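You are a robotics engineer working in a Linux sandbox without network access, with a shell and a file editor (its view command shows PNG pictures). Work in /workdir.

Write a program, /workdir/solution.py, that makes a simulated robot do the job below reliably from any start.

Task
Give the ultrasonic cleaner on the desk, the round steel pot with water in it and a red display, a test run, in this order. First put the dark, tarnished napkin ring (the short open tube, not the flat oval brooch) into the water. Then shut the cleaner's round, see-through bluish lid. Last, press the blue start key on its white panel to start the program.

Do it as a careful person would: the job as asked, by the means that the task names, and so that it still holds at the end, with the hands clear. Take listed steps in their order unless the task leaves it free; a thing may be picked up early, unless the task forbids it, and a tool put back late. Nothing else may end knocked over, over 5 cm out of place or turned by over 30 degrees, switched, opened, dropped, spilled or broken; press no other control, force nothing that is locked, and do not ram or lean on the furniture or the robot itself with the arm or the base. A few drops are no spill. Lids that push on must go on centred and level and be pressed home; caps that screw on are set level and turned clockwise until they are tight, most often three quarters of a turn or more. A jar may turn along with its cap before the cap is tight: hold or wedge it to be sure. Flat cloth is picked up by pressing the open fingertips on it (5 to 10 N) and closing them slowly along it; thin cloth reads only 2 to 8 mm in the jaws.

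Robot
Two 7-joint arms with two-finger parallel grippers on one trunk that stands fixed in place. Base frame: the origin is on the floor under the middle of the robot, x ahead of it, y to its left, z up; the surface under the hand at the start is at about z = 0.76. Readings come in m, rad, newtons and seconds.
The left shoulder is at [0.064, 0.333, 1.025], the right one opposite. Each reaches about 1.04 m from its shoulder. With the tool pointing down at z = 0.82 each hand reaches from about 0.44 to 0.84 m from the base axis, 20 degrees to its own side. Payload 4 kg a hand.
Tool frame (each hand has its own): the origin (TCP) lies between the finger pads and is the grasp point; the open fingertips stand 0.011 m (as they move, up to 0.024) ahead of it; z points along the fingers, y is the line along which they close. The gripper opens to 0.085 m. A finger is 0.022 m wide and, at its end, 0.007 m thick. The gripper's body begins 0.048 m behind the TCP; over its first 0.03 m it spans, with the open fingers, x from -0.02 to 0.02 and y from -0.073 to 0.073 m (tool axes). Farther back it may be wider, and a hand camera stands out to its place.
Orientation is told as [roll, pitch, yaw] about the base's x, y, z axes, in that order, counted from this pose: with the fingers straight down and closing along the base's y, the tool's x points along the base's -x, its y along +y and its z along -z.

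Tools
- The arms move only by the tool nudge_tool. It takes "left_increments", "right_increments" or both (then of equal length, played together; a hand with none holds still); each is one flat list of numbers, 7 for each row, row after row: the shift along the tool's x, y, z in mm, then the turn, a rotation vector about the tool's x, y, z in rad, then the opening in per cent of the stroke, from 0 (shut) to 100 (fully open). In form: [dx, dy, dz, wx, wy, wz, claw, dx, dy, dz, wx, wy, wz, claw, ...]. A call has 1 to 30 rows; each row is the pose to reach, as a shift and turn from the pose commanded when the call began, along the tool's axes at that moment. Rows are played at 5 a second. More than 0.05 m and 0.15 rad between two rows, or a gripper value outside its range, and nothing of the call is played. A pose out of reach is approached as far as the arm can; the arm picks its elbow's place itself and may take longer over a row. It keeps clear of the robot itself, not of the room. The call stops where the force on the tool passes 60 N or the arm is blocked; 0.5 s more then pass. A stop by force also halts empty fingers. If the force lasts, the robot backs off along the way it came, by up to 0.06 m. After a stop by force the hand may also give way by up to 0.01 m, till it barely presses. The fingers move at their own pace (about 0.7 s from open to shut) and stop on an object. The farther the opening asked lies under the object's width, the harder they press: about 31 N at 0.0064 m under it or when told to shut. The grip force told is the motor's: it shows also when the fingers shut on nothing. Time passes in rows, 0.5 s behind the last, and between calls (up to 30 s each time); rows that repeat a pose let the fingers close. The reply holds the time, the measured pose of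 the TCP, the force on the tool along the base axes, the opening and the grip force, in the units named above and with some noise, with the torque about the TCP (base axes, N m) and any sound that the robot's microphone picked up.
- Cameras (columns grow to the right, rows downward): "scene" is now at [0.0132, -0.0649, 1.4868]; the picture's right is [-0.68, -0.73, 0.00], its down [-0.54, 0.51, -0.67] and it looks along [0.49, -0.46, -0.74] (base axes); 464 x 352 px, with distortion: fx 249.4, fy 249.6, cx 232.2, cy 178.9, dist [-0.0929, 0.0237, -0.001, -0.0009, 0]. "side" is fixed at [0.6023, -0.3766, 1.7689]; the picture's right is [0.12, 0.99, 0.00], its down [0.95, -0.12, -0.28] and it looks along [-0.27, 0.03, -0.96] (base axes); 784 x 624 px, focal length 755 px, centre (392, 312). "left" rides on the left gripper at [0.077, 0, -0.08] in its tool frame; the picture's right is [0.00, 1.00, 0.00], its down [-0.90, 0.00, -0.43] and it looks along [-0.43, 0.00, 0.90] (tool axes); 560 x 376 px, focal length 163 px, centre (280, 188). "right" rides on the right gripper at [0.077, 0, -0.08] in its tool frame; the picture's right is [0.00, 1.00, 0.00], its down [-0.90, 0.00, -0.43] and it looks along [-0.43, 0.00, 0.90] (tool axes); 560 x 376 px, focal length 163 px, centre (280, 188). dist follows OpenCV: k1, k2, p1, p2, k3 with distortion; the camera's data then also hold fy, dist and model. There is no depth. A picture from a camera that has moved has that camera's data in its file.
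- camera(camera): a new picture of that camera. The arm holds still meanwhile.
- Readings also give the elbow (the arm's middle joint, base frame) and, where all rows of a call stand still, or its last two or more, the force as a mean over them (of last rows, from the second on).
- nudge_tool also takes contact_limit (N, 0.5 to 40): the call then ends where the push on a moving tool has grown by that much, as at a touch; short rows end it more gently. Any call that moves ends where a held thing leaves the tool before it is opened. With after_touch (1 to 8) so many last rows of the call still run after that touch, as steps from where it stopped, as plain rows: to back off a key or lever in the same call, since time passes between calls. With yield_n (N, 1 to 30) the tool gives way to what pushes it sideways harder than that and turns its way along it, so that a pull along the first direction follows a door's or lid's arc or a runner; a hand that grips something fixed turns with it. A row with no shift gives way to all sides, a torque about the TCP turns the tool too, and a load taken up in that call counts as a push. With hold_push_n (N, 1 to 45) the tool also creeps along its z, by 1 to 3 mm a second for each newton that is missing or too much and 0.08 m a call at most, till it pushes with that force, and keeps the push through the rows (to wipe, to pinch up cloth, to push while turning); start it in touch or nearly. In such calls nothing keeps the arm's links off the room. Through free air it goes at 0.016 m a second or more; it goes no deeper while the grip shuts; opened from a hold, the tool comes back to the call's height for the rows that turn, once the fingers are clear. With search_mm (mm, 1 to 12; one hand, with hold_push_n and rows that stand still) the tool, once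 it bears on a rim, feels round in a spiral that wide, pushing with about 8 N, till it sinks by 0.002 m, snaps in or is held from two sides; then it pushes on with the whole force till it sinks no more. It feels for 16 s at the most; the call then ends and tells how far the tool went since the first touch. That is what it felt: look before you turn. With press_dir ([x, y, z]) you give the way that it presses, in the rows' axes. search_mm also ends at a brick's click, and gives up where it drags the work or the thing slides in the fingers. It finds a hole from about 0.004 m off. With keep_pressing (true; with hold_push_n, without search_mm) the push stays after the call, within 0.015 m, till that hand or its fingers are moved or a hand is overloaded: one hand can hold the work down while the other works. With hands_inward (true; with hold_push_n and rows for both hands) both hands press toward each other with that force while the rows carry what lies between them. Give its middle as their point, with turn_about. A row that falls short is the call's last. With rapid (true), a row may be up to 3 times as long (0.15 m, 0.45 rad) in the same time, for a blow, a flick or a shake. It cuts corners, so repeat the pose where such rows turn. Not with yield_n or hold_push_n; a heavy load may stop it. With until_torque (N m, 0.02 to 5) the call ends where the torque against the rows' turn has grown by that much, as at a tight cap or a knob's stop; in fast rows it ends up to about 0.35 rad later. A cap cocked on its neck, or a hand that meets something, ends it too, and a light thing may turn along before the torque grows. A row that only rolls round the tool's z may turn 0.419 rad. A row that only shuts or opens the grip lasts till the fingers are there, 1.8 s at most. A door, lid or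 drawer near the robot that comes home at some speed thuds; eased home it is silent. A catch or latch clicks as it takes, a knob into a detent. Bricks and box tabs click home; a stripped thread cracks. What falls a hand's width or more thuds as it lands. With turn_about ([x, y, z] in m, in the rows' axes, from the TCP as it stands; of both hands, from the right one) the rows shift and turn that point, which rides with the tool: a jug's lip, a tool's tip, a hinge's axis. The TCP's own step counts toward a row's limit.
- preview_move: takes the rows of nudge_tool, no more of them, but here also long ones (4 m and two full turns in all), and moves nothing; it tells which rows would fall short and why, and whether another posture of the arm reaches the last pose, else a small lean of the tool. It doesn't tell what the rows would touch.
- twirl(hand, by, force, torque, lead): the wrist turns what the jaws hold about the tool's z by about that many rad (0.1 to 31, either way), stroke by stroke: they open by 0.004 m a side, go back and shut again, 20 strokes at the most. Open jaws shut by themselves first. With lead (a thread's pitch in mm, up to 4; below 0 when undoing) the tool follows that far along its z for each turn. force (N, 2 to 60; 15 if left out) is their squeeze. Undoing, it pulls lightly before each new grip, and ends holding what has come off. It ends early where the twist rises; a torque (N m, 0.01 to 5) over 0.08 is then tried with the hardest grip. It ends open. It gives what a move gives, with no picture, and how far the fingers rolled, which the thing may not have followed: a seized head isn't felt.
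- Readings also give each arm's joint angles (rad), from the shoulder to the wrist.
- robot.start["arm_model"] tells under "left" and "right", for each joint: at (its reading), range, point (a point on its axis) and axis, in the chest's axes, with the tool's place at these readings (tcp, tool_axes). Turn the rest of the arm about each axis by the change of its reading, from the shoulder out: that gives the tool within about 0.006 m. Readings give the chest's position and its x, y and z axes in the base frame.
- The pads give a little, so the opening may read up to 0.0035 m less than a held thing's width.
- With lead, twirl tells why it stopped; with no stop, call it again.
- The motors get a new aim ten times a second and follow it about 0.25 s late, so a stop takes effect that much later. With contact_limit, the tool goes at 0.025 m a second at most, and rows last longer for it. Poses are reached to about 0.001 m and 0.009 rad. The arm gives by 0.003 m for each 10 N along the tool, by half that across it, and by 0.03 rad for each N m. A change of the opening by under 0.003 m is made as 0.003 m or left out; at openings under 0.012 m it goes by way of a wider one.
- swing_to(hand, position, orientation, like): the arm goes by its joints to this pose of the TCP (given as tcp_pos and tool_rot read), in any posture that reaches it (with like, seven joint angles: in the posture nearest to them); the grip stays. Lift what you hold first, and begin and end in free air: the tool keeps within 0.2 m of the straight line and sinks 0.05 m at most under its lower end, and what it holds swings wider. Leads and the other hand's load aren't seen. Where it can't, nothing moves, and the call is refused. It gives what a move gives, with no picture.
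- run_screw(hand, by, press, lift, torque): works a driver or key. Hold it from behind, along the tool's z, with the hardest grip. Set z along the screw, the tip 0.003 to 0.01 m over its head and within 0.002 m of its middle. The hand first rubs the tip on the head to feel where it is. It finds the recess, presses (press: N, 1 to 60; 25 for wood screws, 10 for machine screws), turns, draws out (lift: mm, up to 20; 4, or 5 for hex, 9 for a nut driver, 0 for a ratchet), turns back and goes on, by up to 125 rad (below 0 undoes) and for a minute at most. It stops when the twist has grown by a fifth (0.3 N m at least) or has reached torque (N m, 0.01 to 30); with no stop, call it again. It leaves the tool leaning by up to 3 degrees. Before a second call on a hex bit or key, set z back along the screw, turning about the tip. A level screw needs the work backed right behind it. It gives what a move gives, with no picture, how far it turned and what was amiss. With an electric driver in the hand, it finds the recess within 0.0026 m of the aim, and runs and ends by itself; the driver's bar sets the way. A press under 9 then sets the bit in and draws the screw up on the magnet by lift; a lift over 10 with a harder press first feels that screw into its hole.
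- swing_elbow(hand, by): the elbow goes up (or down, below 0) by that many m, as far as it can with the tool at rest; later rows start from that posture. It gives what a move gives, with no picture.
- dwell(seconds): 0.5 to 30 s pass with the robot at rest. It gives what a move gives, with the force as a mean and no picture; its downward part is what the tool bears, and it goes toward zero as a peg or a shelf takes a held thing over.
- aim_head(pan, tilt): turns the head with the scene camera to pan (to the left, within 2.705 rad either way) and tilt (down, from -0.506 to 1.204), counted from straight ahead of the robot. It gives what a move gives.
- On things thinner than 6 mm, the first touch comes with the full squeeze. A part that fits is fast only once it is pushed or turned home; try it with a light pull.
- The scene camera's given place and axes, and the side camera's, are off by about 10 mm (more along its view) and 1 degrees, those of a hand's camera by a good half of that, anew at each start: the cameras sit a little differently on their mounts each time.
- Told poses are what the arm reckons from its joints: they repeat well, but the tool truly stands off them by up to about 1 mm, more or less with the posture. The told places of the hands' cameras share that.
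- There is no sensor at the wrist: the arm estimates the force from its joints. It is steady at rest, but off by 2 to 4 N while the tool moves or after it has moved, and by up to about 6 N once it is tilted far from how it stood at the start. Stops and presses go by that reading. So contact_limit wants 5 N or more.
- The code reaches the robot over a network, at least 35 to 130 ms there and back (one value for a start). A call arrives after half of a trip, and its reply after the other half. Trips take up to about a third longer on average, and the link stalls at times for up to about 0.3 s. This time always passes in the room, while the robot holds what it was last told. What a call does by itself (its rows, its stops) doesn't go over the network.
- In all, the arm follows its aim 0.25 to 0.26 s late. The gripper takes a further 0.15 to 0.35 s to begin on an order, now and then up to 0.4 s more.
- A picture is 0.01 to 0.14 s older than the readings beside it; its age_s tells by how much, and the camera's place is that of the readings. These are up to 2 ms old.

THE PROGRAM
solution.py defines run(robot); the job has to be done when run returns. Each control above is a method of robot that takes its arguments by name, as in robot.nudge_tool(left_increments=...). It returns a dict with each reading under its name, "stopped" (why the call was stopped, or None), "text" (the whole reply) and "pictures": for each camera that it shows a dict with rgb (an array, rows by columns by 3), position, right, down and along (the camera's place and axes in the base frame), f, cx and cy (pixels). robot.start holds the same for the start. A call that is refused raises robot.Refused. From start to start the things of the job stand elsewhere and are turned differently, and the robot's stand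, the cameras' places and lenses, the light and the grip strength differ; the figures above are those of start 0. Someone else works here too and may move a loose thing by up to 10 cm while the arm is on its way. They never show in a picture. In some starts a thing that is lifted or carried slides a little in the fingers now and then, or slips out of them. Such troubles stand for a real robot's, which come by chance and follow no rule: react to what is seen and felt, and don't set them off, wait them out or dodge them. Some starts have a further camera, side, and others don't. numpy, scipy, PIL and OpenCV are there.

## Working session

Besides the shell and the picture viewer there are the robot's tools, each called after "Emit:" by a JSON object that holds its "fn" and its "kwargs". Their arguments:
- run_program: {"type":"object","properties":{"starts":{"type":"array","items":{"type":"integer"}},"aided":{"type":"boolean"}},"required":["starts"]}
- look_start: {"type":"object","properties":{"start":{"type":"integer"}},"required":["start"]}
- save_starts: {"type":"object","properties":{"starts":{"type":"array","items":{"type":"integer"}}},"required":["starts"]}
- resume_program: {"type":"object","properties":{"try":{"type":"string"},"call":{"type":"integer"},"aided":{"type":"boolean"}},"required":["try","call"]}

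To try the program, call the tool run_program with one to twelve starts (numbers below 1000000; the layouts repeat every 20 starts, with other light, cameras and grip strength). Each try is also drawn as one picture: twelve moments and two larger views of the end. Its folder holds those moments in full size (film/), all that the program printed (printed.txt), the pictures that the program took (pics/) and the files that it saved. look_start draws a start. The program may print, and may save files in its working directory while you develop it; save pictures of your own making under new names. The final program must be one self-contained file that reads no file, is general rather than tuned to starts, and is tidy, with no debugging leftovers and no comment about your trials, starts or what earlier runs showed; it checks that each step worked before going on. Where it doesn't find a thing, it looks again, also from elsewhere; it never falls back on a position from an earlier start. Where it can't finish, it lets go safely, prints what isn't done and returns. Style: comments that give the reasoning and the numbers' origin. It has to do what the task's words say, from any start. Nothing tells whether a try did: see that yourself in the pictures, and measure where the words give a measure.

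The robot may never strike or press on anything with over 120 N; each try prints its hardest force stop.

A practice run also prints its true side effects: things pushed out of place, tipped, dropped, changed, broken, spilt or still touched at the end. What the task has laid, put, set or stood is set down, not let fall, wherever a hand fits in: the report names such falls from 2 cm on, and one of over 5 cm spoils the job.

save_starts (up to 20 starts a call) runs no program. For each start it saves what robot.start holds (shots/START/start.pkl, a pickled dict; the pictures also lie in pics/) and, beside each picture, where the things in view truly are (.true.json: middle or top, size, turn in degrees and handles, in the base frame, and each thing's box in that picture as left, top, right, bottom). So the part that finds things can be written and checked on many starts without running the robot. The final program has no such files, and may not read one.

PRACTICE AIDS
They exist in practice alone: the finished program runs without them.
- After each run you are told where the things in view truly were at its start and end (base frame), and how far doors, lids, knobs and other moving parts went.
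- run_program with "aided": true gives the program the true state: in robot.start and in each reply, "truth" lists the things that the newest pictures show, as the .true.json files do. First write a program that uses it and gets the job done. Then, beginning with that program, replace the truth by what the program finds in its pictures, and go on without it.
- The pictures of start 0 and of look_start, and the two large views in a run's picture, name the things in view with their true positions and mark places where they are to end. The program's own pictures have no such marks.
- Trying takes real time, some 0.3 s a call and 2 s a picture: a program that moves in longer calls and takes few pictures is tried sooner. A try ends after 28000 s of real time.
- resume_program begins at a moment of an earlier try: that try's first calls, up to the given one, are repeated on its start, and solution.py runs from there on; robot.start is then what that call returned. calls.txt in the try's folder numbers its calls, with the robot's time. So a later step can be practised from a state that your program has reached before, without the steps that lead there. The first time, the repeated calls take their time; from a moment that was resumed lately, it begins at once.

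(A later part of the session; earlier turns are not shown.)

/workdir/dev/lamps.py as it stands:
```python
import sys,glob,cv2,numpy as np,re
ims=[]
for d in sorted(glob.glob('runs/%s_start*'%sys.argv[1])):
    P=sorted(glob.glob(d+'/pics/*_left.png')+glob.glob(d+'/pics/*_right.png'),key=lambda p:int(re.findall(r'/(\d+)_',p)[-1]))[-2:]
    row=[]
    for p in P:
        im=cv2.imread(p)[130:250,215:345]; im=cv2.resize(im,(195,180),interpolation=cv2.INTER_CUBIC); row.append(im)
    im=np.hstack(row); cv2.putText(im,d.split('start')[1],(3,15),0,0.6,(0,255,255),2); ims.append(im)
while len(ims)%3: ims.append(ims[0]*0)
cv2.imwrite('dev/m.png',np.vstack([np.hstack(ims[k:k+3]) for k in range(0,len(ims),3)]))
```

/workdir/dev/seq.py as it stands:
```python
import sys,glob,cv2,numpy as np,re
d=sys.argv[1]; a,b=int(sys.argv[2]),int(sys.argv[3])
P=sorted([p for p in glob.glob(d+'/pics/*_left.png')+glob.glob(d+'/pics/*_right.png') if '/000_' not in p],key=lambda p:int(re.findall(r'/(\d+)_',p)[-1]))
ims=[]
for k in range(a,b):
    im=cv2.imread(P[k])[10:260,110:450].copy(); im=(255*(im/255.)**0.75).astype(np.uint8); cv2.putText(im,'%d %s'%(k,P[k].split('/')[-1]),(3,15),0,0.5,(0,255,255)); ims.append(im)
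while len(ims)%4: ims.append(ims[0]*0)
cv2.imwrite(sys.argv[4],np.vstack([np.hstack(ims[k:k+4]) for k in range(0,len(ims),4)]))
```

View /workdir/dev/m1.png

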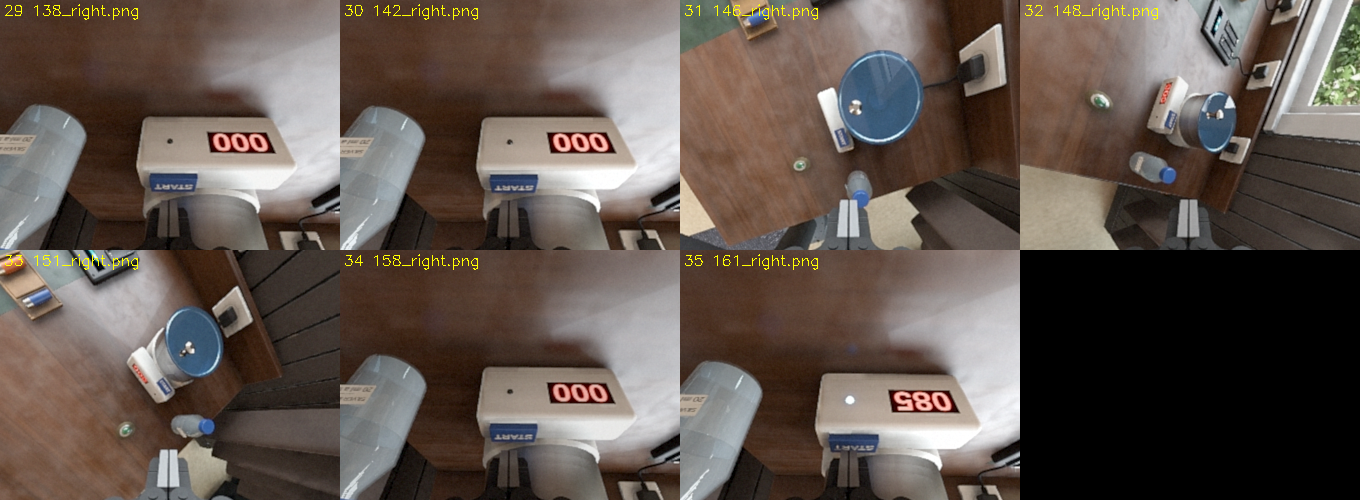

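View /workdir/dev/m2.png

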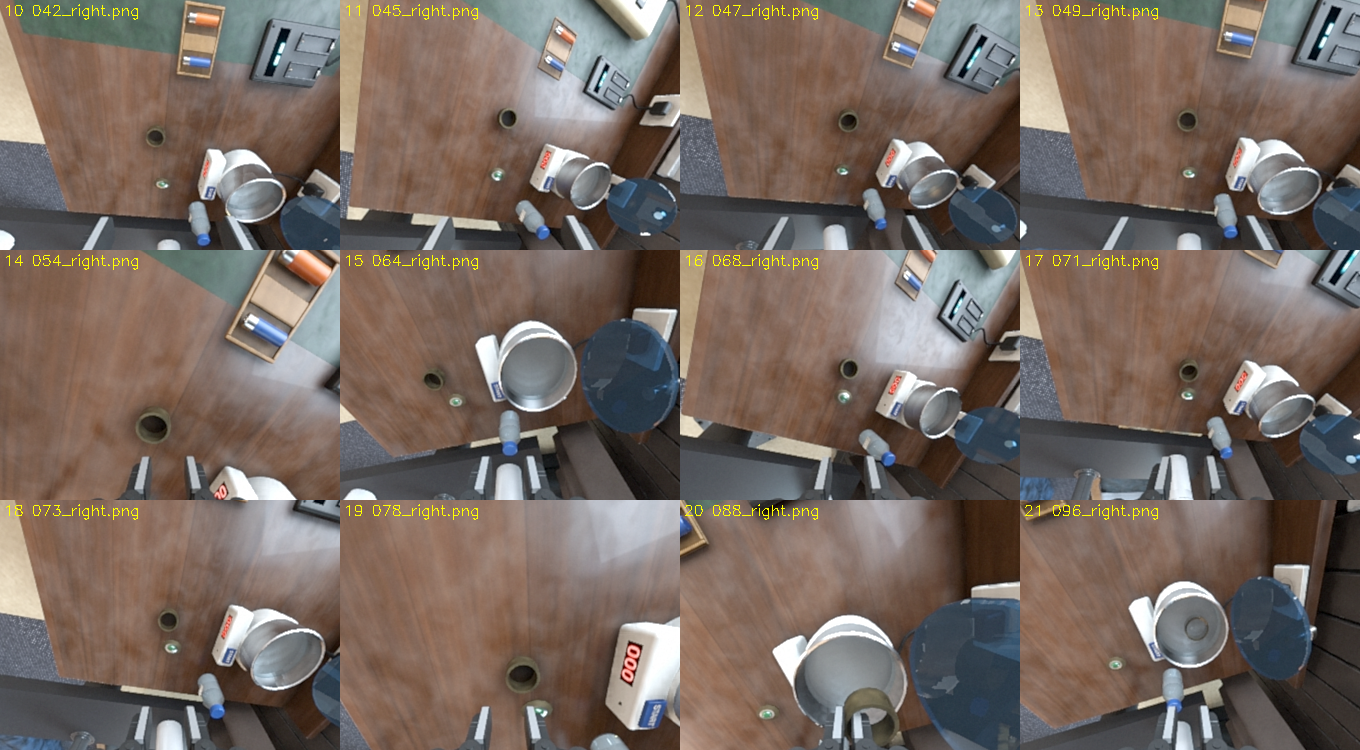

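View /workdir/dev/m3.png

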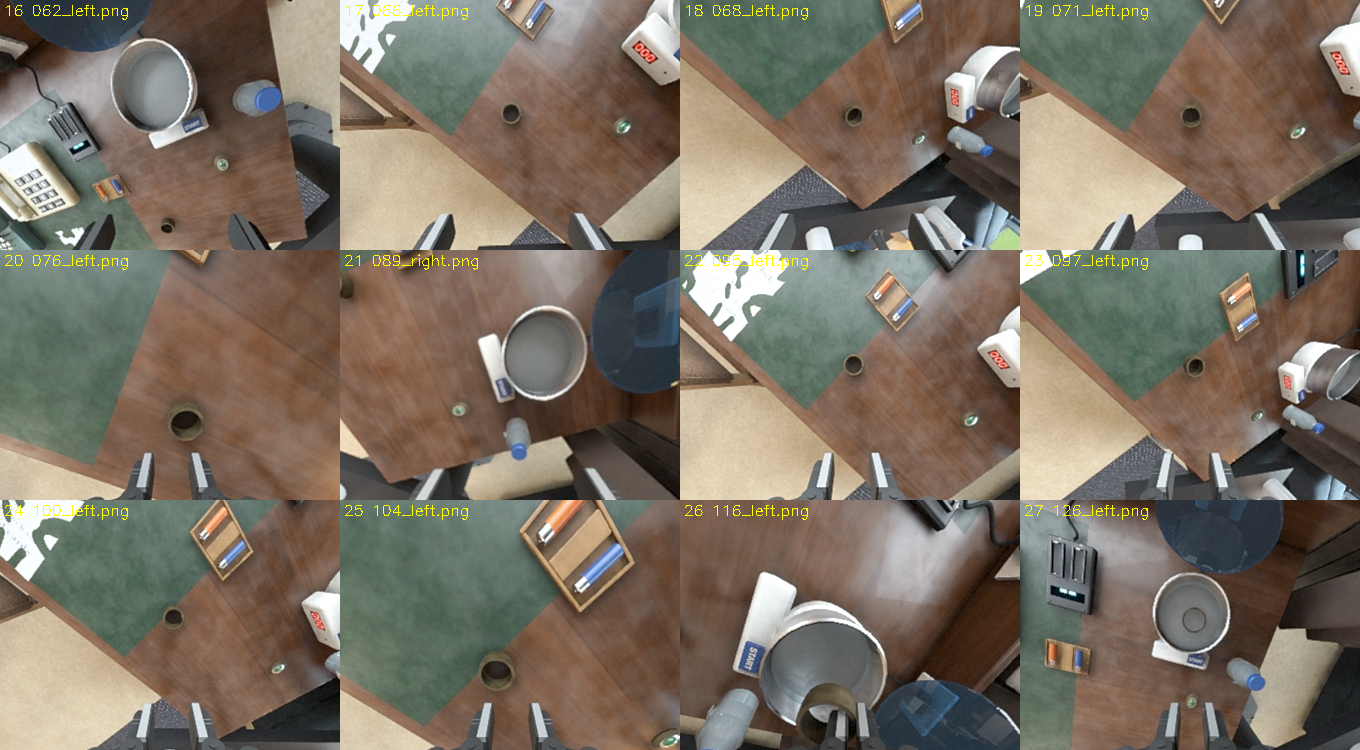

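Emit:
{"fn": "run_program", "kwargs": {"starts": [211,324,325,326,327,328,329,330,331], "aided": false}}

```text
start 211: the program ran to its end; ended at 371 s after 182 calls; force stops 0; side effects: none; picture: runs/031_start211/film.png
truly, at the start (base frame, m): napkin ring middle [0.37, 0.165, 0.773], turned -137.0 degrees; ultrasonic bath top [0.696, -0.045, 0.825], turned -135.0 degrees; ultrasonic cleaner lid middle [0.756, -0.105, 0.954], turned to 105.0 degrees (shut 0.0, open 105.0); ultrasonic cleaner start key middle [0.618, -0.013, 0.823], slid to -0.0 (shut 0.0, open 0.003); silver cleaner cap middle [0.537, -0.091, 0.881], turned -135.0 degrees; brooch middle [0.512, 0.054, 0.767], turned 135.0 degrees; silver cleaner bottle middle [0.537, -0.091, 0.823], turned -135.0 degrees
truly, at the end (base frame, m): napkin ring middle [0.689, -0.048, 0.838], turned -111.0 degrees; ultrasonic bath top [0.695, -0.045, 0.825], turned -135.0 degrees; ultrasonic cleaner lid middle [0.694, -0.044, 0.89], turned to -0.0 degrees (shut 0.0, open 105.0); ultrasonic cleaner start key middle [0.617, -0.012, 0.823], slid to -0.0 (shut 0.0, open 0.003); silver cleaner cap middle [0.537, -0.091, 0.881], turned -135.0 degrees; silver cleaner bottle middle [0.537, -0.091, 0.823], turned -135.0 degrees
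truly, parts that move: ultrasonic cleaner lid turns from 0 (shut) to 105 (open) degrees: 105 at the start, -0 to 105 on the way, -0 at the end; ultrasonic cleaner start key slides from 0 (shut) to 3 (open) mm: -0 at the start, -0 to 1.7 on the way, -0 at the end; telephone key erase slides from 0 (shut) to 3 (open) mm: -0 at the start, -0 to -0 on the way, -0 at the end; telephone key nine slides from 0 (shut) to 3 (open) mm: -0 at the start, -0 to -0 on the way, -0 at the end; telephone key six slides from 0 (shut) to 3 (open) mm: -0 at the start, -0 to -0 on the way, -0 at the end; telephone key zero slides from 0 (shut) to 3 (open) mm: -0 at the start, -0 to -0 on the way, -0 at the end; telephone key three slides from 0 (shut) to 3 (open) mm: -0 at the start, -0 to -0 on the way, -0 at the end; desk right side top drawer slides from 0 (shut) to 449 (open) mm: 0 at the start, 0 to 0 on the way, 0 at the end
The ring has slipped out of the fingers.
The ring is in the water, the lid is shut and the cleaner is running.

start 324: the program ran to its end; ended at 271 s after 128 calls; force stops 0; side effects: none; picture: runs/031_start324/film.png
truly, at the start (base frame, m): napkin ring middle [0.458, 0.113, 0.773], turned 127.0 degrees; ultrasonic bath top [0.731, -0.01, 0.825], turned -135.0 degrees; ultrasonic cleaner lid middle [0.791, -0.07, 0.954], turned to 105.0 degrees (shut 0.0, open 105.0); ultrasonic cleaner start key middle [0.653, 0.023, 0.823], slid to -0.0 (shut 0.0, open 0.003); silver cleaner cap middle [0.572, -0.056, 0.881], turned -135.0 degrees; silver cleaner bottle middle [0.572, -0.056, 0.823], turned -135.0 degrees
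truly, at the end (base frame, m): napkin ring middle [0.729, -0.009, 0.838], turned 59.0 degrees; ultrasonic bath top [0.73, -0.009, 0.825], turned -134.0 degrees; ultrasonic cleaner lid middle [0.728, -0.008, 0.89], turned to -0.0 degrees (shut 0.0, open 105.0); ultrasonic cleaner start key middle [0.651, 0.022, 0.823], slid to -0.0 (shut 0.0, open 0.003); silver cleaner cap middle [0.572, -0.056, 0.881], turned -135.0 degrees; silver cleaner bottle middle [0.572, -0.056, 0.823], turned -135.0 degrees
truly, parts that move: ultrasonic cleaner lid turns from 0 (shut) to 105 (open) degrees: 105 at the start, -0 to 105 on the way, -0 at the end; ultrasonic cleaner start key slides from 0 (shut) to 3 (open) mm: -0 at the start, -0 to 2.4 on the way, -0 at the end; telephone key erase slides from 0 (shut) to 3 (open) mm: -0 at the start, -0 to -0 on the way, -0 at the end; telephone key nine slides from 0 (shut) to 3 (open) mm: -0 at the start, -0 to -0 on the way, -0 at the end; telephone key six slides from 0 (shut) to 3 (open) mm: -0 at the start, -0 to -0 on the way, -0 at the end; telephone key zero slides from 0 (shut) to 3 (open) mm: -0 at the start, -0 to -0 on the way, -0 at the end; telephone key three slides from 0 (shut) to 3 (open) mm: -0 at the start, -0 to -0 on the way, -0 at the end; telephone key eight slides from 0 (shut) to 3 (open) mm: -0 at the start, -0 to -0 on the way, -0 at the end
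The ring is in the water, the lid is shut and the cleaner is running.

start 325: the program ran to its end; ended at 283 s after 140 calls; force stops 0; side effects: none; picture: runs/031_start325/film.png
truly, at the start (base frame, m): napkin ring middle [0.389, 0.181, 0.773], turned 42.0 degrees; ultrasonic bath top [0.696, -0.045, 0.825], turned -135.0 degrees; ultrasonic cleaner lid middle [0.756, -0.105, 0.954], turned to 105.0 degrees (shut 0.0, open 105.0); ultrasonic cleaner start key middle [0.618, -0.013, 0.823], slid to -0.0 (shut 0.0, open 0.003); silver cleaner cap middle [0.537, -0.091, 0.881], turned -135.0 degrees; silver cleaner bottle middle [0.537, -0.091, 0.823], turned -135.0 degrees; brooch middle [0.512, 0.054, 0.767], turned 135.0 degrees; ultrasonic cleaner middle [0.684, -0.034, 0.823], turned -135.0 degrees
truly, at the end (base frame, m): napkin ring middle [0.689, -0.05, 0.838], turned -19.0 degrees; ultrasonic bath top [0.696, -0.046, 0.825], turned -135.0 degrees; ultrasonic cleaner lid middle [0.694, -0.044, 0.89], turned to -0.0 degrees (shut 0.0, open 105.0); ultrasonic cleaner start key middle [0.618, -0.013, 0.823], slid to -0.0 (shut 0.0, open 0.003); silver cleaner cap middle [0.537, -0.091, 0.881], turned -135.0 degrees; silver cleaner bottle middle [0.537, -0.091, 0.823], turned -135.0 degrees
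truly, parts that move: ultrasonic cleaner lid turns from 0 (shut) to 105 (open) degrees: 105 at the start, -0 to 105 on the way, -0 at the end; ultrasonic cleaner start key slides from 0 (shut) to 3 (open) mm: -0 at the start, -0 to 2.3 on the way, -0 at the end; telephone key erase slides from 0 (shut) to 3 (open) mm: -0 at the start, -0 to -0 on the way, -0 at the end; telephone key nine slides from 0 (shut) to 3 (open) mm: -0 at the start, -0 to -0 on the way, -0 at the end; telephone key six slides from 0 (shut) to 3 (open) mm: -0 at the start, -0 to -0 on the way, -0 at the end; telephone key zero slides from 0 (shut) to 3 (open) mm: -0 at the start, -0 to -0 on the way, -0 at the end; telephone key three slides from 0 (shut) to 3 (open) mm: -0 at the start, -0 to -0 on the way, -0 at the end; desk right side top drawer slides from 0 (shut) to 449 (open) mm: 0 at the start, 0 to 0 on the way, 0 at the end
The ring could not be taken where it was seen; looking again.
The ring is in the water, the lid is shut and the cleaner is running.

start 326: the program ran to its end; ended at 245 s after 113 calls; force stops 0; side effects: none; picture: runs/031_start326/film.png
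truly, at the start (base frame, m): napkin ring middle [0.784, 0.087, 0.773], turned 28.0 degrees; ultrasonic bath top [0.696, -0.045, 0.825], turned -135.0 degrees; ultrasonic cleaner lid middle [0.756, -0.105, 0.954], turned to 105.0 degrees (shut 0.0, open 105.0); ultrasonic cleaner start key middle [0.618, -0.013, 0.823], slid to -0.0 (shut 0.0, open 0.003); silver cleaner cap middle [0.537, -0.091, 0.881], turned -135.0 degrees; silver cleaner bottle middle [0.537, -0.091, 0.823], turned -135.0 degrees; brooch middle [0.512, 0.054, 0.767], turned 135.0 degrees
truly, at the end (base frame, m): napkin ring middle [0.688, -0.049, 0.838], turned -52.0 degrees; ultrasonic bath top [0.696, -0.045, 0.825], turned -135.0 degrees; ultrasonic cleaner lid middle [0.695, -0.044, 0.89], turned to -0.0 degrees (shut 0.0, open 105.0); ultrasonic cleaner start key middle [0.618, -0.013, 0.823], slid to -0.0 (shut 0.0, open 0.003); silver cleaner cap middle [0.537, -0.091, 0.881], turned -135.0 degrees; silver cleaner bottle middle [0.537, -0.091, 0.823], turned -135.0 degrees
truly, parts that move: ultrasonic cleaner lid turns from 0 (shut) to 105 (open) degrees: 105 at the start, -0 to 105 on the way, -0 at the end; ultrasonic cleaner start key slides from 0 (shut) to 3 (open) mm: -0 at the start, -0 to 1.6 on the way, -0 at the end; telephone key erase slides from 0 (shut) to 3 (open) mm: -0 at the start, -0 to -0 on the way, -0 at the end; telephone key nine slides from 0 (shut) to 3 (open) mm: -0 at the start, -0 to -0 on the way, -0 at the end; telephone key six slides from 0 (shut) to 3 (open) mm: -0 at the start, -0 to -0 on the way, -0 at the end; telephone key zero slides from 0 (shut) to 3 (open) mm: -0 at the start, -0 to -0 on the way, -0 at the end; telephone key three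 slides from 0 (shut) to 3 (open) mm: -0 at the start, -0 to -0 on the way, -0 at the end; telephone key eight slides from 0 (shut) to 3 (open) mm: -0 at the start, -0 to -0 on the way, -0 at the end
The ring is in the water, the lid is shut and the cleaner is running.

start 327: the program ran to its end; ended at 189 s after 100 calls; force stops 0; side effects: none; picture: runs/031_start327/film.png
truly, at the start (base frame, m): napkin ring middle [0.469, -0.108, 0.773], turned -35.0 degrees; ultrasonic bath top [0.46, -0.474, 0.825], turned -180.0 degrees; ultrasonic cleaner lid middle [0.46, -0.559, 0.954], turned to 105.0 degrees (shut 0.0, open 105.0); ultrasonic cleaner start key middle [0.428, -0.396, 0.823], slid to -0.0 (shut 0.0, open 0.003); silver cleaner cap middle [0.315, -0.394, 0.881], turned -180.0 degrees; silver cleaner bottle middle [0.315, -0.394, 0.823], turned -180.0 degrees; ultrasonic cleaner middle [0.46, -0.457, 0.823], turned -180.0 degrees; ultrasonic cleaner plug middle [0.46, -0.662, 0.827], turned -180.0 degrees; ultrasonic cleaner cord middle [0.454, -0.598, 0.769]; brooch middle [0.4, -0.274, 0.767], turned 90.0 degrees
truly, at the end (base frame, m): napkin ring middle [0.45, -0.467, 0.838], turned 5.0 degrees; ultrasonic bath top [0.46, -0.473, 0.825], turned -180.0 degrees; ultrasonic cleaner lid middle [0.46, -0.471, 0.89], turned to -0.0 degrees (shut 0.0, open 105.0); ultrasonic cleaner start key middle [0.428, -0.396, 0.823], slid to -0.0 (shut 0.0, open 0.003); silver cleaner cap middle [0.315, -0.394, 0.881], turned -180.0 degrees; brooch middle [0.4, -0.274, 0.767], turned 90.0 degrees; silver cleaner bottle middle [0.315, -0.394, 0.823], turned -180.0 degrees; ultrasonic cleaner middle [0.46, -0.457, 0.823],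 turned -180.0 degrees
truly, parts that move: ultrasonic cleaner lid turns from 0 (shut) to 105 (open) degrees: 105 at the start, -0 to 105 on the way, -0 at the end; ultrasonic cleaner start key slides from 0 (shut) to 3 (open) mm: -0 at the start, -0 to 2.2 on the way, -0 at the end; telephone key erase slides from 0 (shut) to 3 (open) mm: -0 at the start, -0 to -0 on the way, -0 at the end; telephone key nine slides from 0 (shut) to 3 (open) mm: -0 at the start, -0 to -0 on the way, -0 at the end; telephone key six slides from 0 (shut) to 3 (open) mm: -0 at the start, -0 to -0 on the way, -0 at the end; telephone key zero slides from 0 (shut) to 3 (open) mm: -0 at the start, -0 to -0 on the way, -0 at the end; desk right side top drawer slides from 0 (shut) to 449 (open) mm: 0 at the start, 0 to 0 on the way, 0 at the end
The ring is in the water, the lid is shut and the cleaner is running.

start 328: the program ran to its end; ended at 277 s after 139 calls; force stops 0; side effects: none; picture: runs/031_start328/film.png
truly, at the start (base frame, m): napkin ring middle [0.743, 0.23, 0.773], turned -58.0 degrees; ultrasonic bath top [0.731, -0.01, 0.825], turned -135.0 degrees; ultrasonic cleaner lid middle [0.791, -0.07, 0.954], turned to 105.0 degrees (shut 0.0, open 105.0); ultrasonic cleaner start key middle [0.653, 0.023, 0.823], slid to -0.0 (shut 0.0, open 0.003); silver cleaner cap middle [0.572, -0.056, 0.881], turned -135.0 degrees; brooch middle [0.547, 0.089, 0.767], turned 135.0 degrees; silver cleaner bottle middle [0.572, -0.056, 0.823], turned -135.0 degrees
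truly, at the end (base frame, m): napkin ring middle [0.731, -0.01, 0.839], turned 22.0 degrees; ultrasonic bath top [0.73, -0.009, 0.825], turned -135.0 degrees; ultrasonic cleaner lid middle [0.728, -0.007, 0.89], turned to -0.0 degrees (shut 0.0, open 105.0); ultrasonic cleaner start key middle [0.652, 0.023, 0.823], slid to -0.0 (shut 0.0, open 0.003); silver cleaner cap middle [0.572, -0.056, 0.881], turned -135.0 degrees; silver cleaner bottle middle [0.572, -0.056, 0.823], turned -135.0 degrees
truly, parts that move: ultrasonic cleaner lid turns from 0 (shut) to 105 (open) degrees: 105 at the start, -0 to 105 on the way, -0 at the end; ultrasonic cleaner start key slides from 0 (shut) to 3 (open) mm: -0 at the start, -0 to 2.6 on the way, -0 at the end; telephone key erase slides from 0 (shut) to 3 (open) mm: -0 at the start, -0 to -0 on the way, -0 at the end; telephone key nine slides from 0 (shut) to 3 (open) mm: -0 at the start, -0 to -0 on the way, -0 at the end; telephone key six slides from 0 (shut) to 3 (open) mm: -0 at the start, -0 to -0 on the way, -0 at the end; telephone key zero slides from 0 (shut) to 3 (open) mm: -0 at the start, -0 to -0 on the way, -0 at the end; telephone key three slides from 0 (shut) to 3 (open) mm: -0 at the start, -0 to -0 on the way, -0 at the end; telephone key eight slides from 0 (shut) to 3 (open) mm: -0 at the start, -0 to -0 on the way, -0 at the end
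The ring could not be taken where it was seen; looking again.
The ring is in the water, the lid is shut and the cleaner is running.

start 329: the program ran to its end; ended at 189 s after 99 calls; force stops 0; side effects: none; picture: runs/031_start329/film.png
truly, at the start (base frame, m): napkin ring middle [0.507, -0.224, 0.773], turned 78.0 degrees; ultrasonic bath top [0.46, -0.474, 0.825], turned -180.0 degrees; ultrasonic cleaner lid middle [0.46, -0.559, 0.954], turned to 105.0 degrees (shut 0.0, open 105.0); ultrasonic cleaner start key middle [0.428, -0.396, 0.823], slid to -0.0 (shut 0.0, open 0.003); silver cleaner cap middle [0.315, -0.394, 0.881], turned -180.0 degrees; silver cleaner bottle middle [0.315, -0.394, 0.823], turned -180.0 degrees; ultrasonic cleaner middle [0.46, -0.457, 0.823], turned -180.0 degrees; brooch middle [0.4, -0.274, 0.767], turned 90.0 degrees; ultrasonic cleaner plug middle [0.46, -0.662, 0.827], turned -180.0 degrees
truly, at the end (base frame, m): napkin ring middle [0.47, -0.487, 0.838], turned 108.0 degrees; ultrasonic bath top [0.461, -0.474, 0.825], turned -179.0 degrees; ultrasonic cleaner lid middle [0.461, -0.472, 0.89], turned to -0.0 degrees (shut 0.0, open 105.0); ultrasonic cleaner start key middle [0.428, -0.397, 0.823], slid to -0.0 (shut 0.0, open 0.003); silver cleaner cap middle [0.315, -0.394, 0.881], turned -180.0 degrees; brooch middle [0.4, -0.274, 0.767], turned 90.0 degrees; silver cleaner bottle middle [0.315, -0.394, 0.823], turned -180.0 degrees; ultrasonic cleaner middle [0.461, -0.458, 0.823], turned -179.0 degrees
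truly, parts that move: ultrasonic cleaner lid turns from 0 (shut) to 105 (open) degrees: 105 at the start, -0 to 105 on the way, -0 at the end; ultrasonic cleaner start key slides from 0 (shut) to 3 (open) mm: -0 at the start, -0 to 2.7 on the way, -0 at the end; telephone key erase slides from 0 (shut) to 3 (open) mm: -0 at the start, -0 to -0 on the way, -0 at the end; telephone key nine slides from 0 (shut) to 3 (open) mm: -0 at the start, -0 to -0 on the way, -0 at the end; telephone key six slides from 0 (shut) to 3 (open) mm: -0 at the start, -0 to -0 on the way, -0 at the end; telephone key zero slides from 0 (shut) to 3 (open) mm: -0 at the start, -0 to -0 on the way, -0 at the end; desk right side top drawer slides from 0 (shut) to 449 (open) mm: 0 at the start, 0 to 0 on the way, 0 at the end
The ring is in the water, the lid is shut and the cleaner is running.

start 330: the program ran to its end; ended at 188 s after 101 calls; force stops 0; side effects: none; picture: runs/031_start330/film.png
truly, at the start (base frame, m): napkin ring middle [0.528, -0.095, 0.773], turned -89.0 degrees; ultrasonic bath top [0.46, -0.474, 0.825], turned -180.0 degrees; ultrasonic cleaner lid middle [0.46, -0.559, 0.954], turned to 105.0 degrees (shut 0.0, open 105.0); ultrasonic cleaner start key middle [0.428, -0.396, 0.823], slid to -0.0 (shut 0.0, open 0.003); silver cleaner cap middle [0.315, -0.394, 0.881], turned -180.0 degrees; silver cleaner bottle middle [0.315, -0.394, 0.823], turned -180.0 degrees; ultrasonic cleaner plug middle [0.46, -0.662, 0.827], turned -180.0 degrees; ultrasonic cleaner middle [0.46, -0.457, 0.823], turned -180.0 degrees; ultrasonic cleaner cord middle [0.454, -0.598, 0.769]; brooch middle [0.4, -0.274, 0.767], turned 90.0 degrees
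truly, at the end (base frame, m): napkin ring middle [0.447, -0.468, 0.838], turned -90.0 degrees; ultrasonic bath top [0.46, -0.474, 0.825], turned -180.0 degrees; ultrasonic cleaner lid middle [0.46, -0.472, 0.89], turned to -0.0 degrees (shut 0.0, open 105.0); ultrasonic cleaner start key middle [0.428, -0.396, 0.823], slid to -0.0 (shut 0.0, open 0.003); silver cleaner cap middle [0.315, -0.394, 0.881], turned -180.0 degrees; brooch middle [0.4, -0.274, 0.767], turned 90.0 degrees; silver cleaner bottle middle [0.315, -0.394, 0.823], turned -180.0 degrees; ultrasonic cleaner middle [0.46, -0.458, 0.823], turned -180.0 degrees
truly, parts that move: ultrasonic cleaner lid turns from 0 (shut) to 105 (open) degrees: 105 at the start, -0 to 105 on the way, -0 at the end; ultrasonic cleaner start key slides from 0 (shut) to 3 (open) mm: -0 at the start, -0 to 1.9 on the way, -0 at the end; telephone key erase slides from 0 (shut) to 3 (open) mm: -0 at the start, -0 to -0 on the way, -0 at the end; telephone key nine slides from 0 (shut) to 3 (open) mm: -0 at the start, -0 to -0 on the way, -0 at the end; telephone key six slides from 0 (shut) to 3 (open) mm: -0 at the start, -0 to -0 on the way, -0 at the end; telephone key zero slides from 0 (shut) to 3 (open) mm: -0 at the start, -0 to -0 on the way, -0 at the end; desk right side top drawer slides from 0 (shut) to 449 (open) mm: 0 at the start, 0 to 0 on the way, 0 at the end
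The ring is in the water, the lid is shut and the cleaner is running.

start 331: the program ran to its end; ended at 329 s after 168 calls; force stops 0; side effects: none; picture: runs/031_start331/film.png
truly, at the start (base frame, m): napkin ring middle [0.37, 0.165, 0.773], turned -137.0 degrees; ultrasonic bath top [0.696, -0.045, 0.825], turned -135.0 degrees; ultrasonic cleaner lid middle [0.756, -0.105, 0.954], turned to 105.0 degrees (shut 0.0, open 105.0); ultrasonic cleaner start key middle [0.618, -0.013, 0.823], slid to -0.0 (shut 0.0, open 0.003); silver cleaner cap middle [0.537, -0.091, 0.881], turned -135.0 degrees; brooch middle [0.512, 0.054, 0.767], turned 135.0 degrees; silver cleaner bottle middle [0.537, -0.091, 0.823], turned -135.0 degrees
truly, at the end (base frame, m): napkin ring middle [0.689, -0.05, 0.838], turned 142.0 degrees; ultrasonic bath top [0.695, -0.045, 0.825], turned -135.0 degrees; ultrasonic cleaner lid middle [0.694, -0.043, 0.89], turned to -0.0 degrees (shut 0.0, open 105.0); ultrasonic cleaner start key middle [0.617, -0.013, 0.823], slid to -0.0 (shut 0.0, open 0.003); silver cleaner cap middle [0.537, -0.091, 0.881], turned -135.0 degrees; silver cleaner bottle middle [0.537, -0.091, 0.823], turned -135.0 degrees
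truly, parts that move: ultrasonic cleaner lid turns from 0 (shut) to 105 (open) degrees: 105 at the start, -0 to 105 on the way, -0 at the end; ultrasonic cleaner start key slides from 0 (shut) to 3 (open) mm: -0 at the start, -0 to 1.6 on the way, -0 at the end; telephone key erase slides from 0 (shut) to 3 (open) mm: -0 at the start, -0 to -0 on the way, -0 at the end; telephone key nine slides from 0 (shut) to 3 (open) mm: -0 at the start, -0 to -0 on the way, -0 at the end; telephone key six slides from 0 (shut) to 3 (open) mm: -0 at the start, -0 to -0 on the way, -0 at the end; telephone key zero slides from 0 (shut) to 3 (open) mm: -0 at the start, -0 to -0 on the way, -0 at the end; telephone key three slides from 0 (shut) to 3 (open) mm: -0 at the start, -0 to -0 on the way, -0 at the end; telephone key eight slides from 0 (shut) to 3 (open) mm: -0 at the start, -0 to -0 on the way, -0 at the end
The ring could not be taken where it was seen; looking again.
The ring is in the water, the lid is shut and the cleaner is running.
```

```bash
cd /workdir && python3 dev/lamps.py 031; python3 dev/seq.py runs/031_start331 16 40 dev/m1.png; python3 dev/seq.py runs/031_start211 16 40 dev/m2.png; sed -n 38,120p runs/031_start331/calls.txt | awk '{printf "%s:%s ", $1, $4} END{print ""}'; sed -n 38,140p runs/031_start211/calls.txt | awk '{printf "%s:%s ", $1, $4} END{print ""}'; sed -n 38,128p runs/031_start324/calls.txt | awk '{printf "%s:%s ", $1, $4} END{print ""}'
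```

```text
38:swing_to 39:swing_to 40:camera 41:swing_to 42:camera 43:swing_to 44:swing_to 45:camera 46:swing_to 47:swing_to 48:camera 49:swing_to 50:camera 51:swing_to 52:camera 53:swing_to 54:camera 55:swing_to 56:camera 57:swing_to 58:camera 59:swing_to 60:camera 61:swing_to 62:swing_to 63:swing_to 64:swing_to 65:camera 66:swing_to 67:swing_to 68:swing_to 69:swing_to 70:camera 71:swing_to 72:camera 73:swing_to 74:camera 75:nudge_tool 76:swing_to 77:swing_to 78:camera 79:nudge_tool 80:nudge_tool 81:nudge_tool 82:nudge_tool 83:nudge_tool 84:nudge_tool 85:swing_to 86:swing_to 87:swing_to 88:swing_to 89:camera 90:swing_to 91:swing_to 92:camera 93:swing_to 94:camera 95:swing_to 96:camera 97:swing_to 98:camera 99:swing_to 100:swing_to 101:swing_to 102:swing_to 103:camera 104:swing_to 105:camera 106:swing_to 107:camera 108:nudge_tool 109:swing_to 110:swing_to 111:camera 112:nudge_tool 113:nudge_tool 114:nudge_tool 115:nudge_tool 116:nudge_tool 117:swing_to 118:swing_to 119:swing_to 120:swing_to 
38:swing_to 39:swing_to 40:camera 41:swing_to 42:camera 43:swing_to 44:swing_to 45:camera 46:swing_to 47:swing_to 48:camera 49:swing_to 50:swing_to 51:camera 52:swing_to 53:camera 54:swing_to 55:camera 56:nudge_tool 57:swing_to 58:swing_to 59:camera 60:nudge_tool 61:nudge_tool 62:nudge_tool 63:nudge_tool 64:nudge_tool 65:swing_to 66:nudge_tool 67:swing_to 68:camera 69:swing_to 70:camera 71:swing_to 72:camera 73:swing_to 74:swing_to 75:swing_to 76:swing_to 77:swing_to 78:camera 79:swing_to 80:camera 81:swing_to 82:camera 83:swing_to 84:camera 85:nudge_tool 86:swing_to 87:swing_to 88:camera 89:nudge_tool 90:nudge_tool 91:nudge_tool 92:nudge_tool 93:nudge_tool 94:swing_to 95:swing_to 96:swing_to 97:swing_to 98:swing_to 99:nudge_tool 100:nudge_tool 101:nudge_tool 102:nudge_tool 103:nudge_tool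 104:swing_to 105:swing_to 106:camera 107:swing_to 108:camera 109:swing_to 110:camera 111:swing_to 112:camera 113:swing_to 114:swing_to 115:swing_to 116:swing_to 117:camera 118:swing_to 119:camera 120:swing_to 121:camera 122:nudge_tool 123:swing_to 124:swing_to 125:camera 126:nudge_tool 127:nudge_tool 128:nudge_tool 129:nudge_tool 130:nudge_tool 131:swing_to 132:swing_to 133:swing_to 134:swing_to 135:camera 136:nudge_tool 137:nudge_tool 138:nudge_tool 139:nudge_tool 140:nudge_tool 
38:swing_to 39:swing_to 40:camera 41:swing_to 42:camera 43:swing_to 44:swing_to 45:camera 46:swing_to 47:swing_to 48:camera 49:swing_to 50:camera 51:swing_to 52:camera 53:swing_to 54:camera 55:swing_to 56:swing_to 57:swing_to 58:swing_to 59:camera 60:swing_to 61:swing_to 62:swing_to 63:swing_to 64:camera 65:swing_to 66:camera 67:swing_to 68:camera 69:nudge_tool 70:swing_to 71:swing_to 72:camera 73:nudge_tool 74:nudge_tool 75:nudge_tool 76:nudge_tool 77:nudge_tool 78:swing_to 79:swing_to 80:swing_to 81:camera 82:nudge_tool 83:nudge_tool 84:nudge_tool 85:nudge_tool 86:nudge_tool 87:swing_to 88:camera 89:swing_to 90:swing_to 91:swing_to 92:swing_to 93:swing_to 94:camera 95:swing_to 96:camera 97:swing_to 98:camera 99:nudge_tool 100:swing_to 101:swing_to 102:nudge_tool 103:nudge_tool 104:nudge_tool 105:nudge_tool 106:nudge_tool 107:nudge_tool 108:nudge_tool 109:nudge_tool 110:swing_to 111:swing_to 112:camera 113:swing_to 114:camera 115:swing_to 116:camera 117:nudge_tool 118:swing_to 119:swing_to 120:swing_to 121:nudge_tool 122:camera 123:nudge_tool 124:nudge_tool 125:camera 126:nudge_tool 127:swing_to 128:swing_to 
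```

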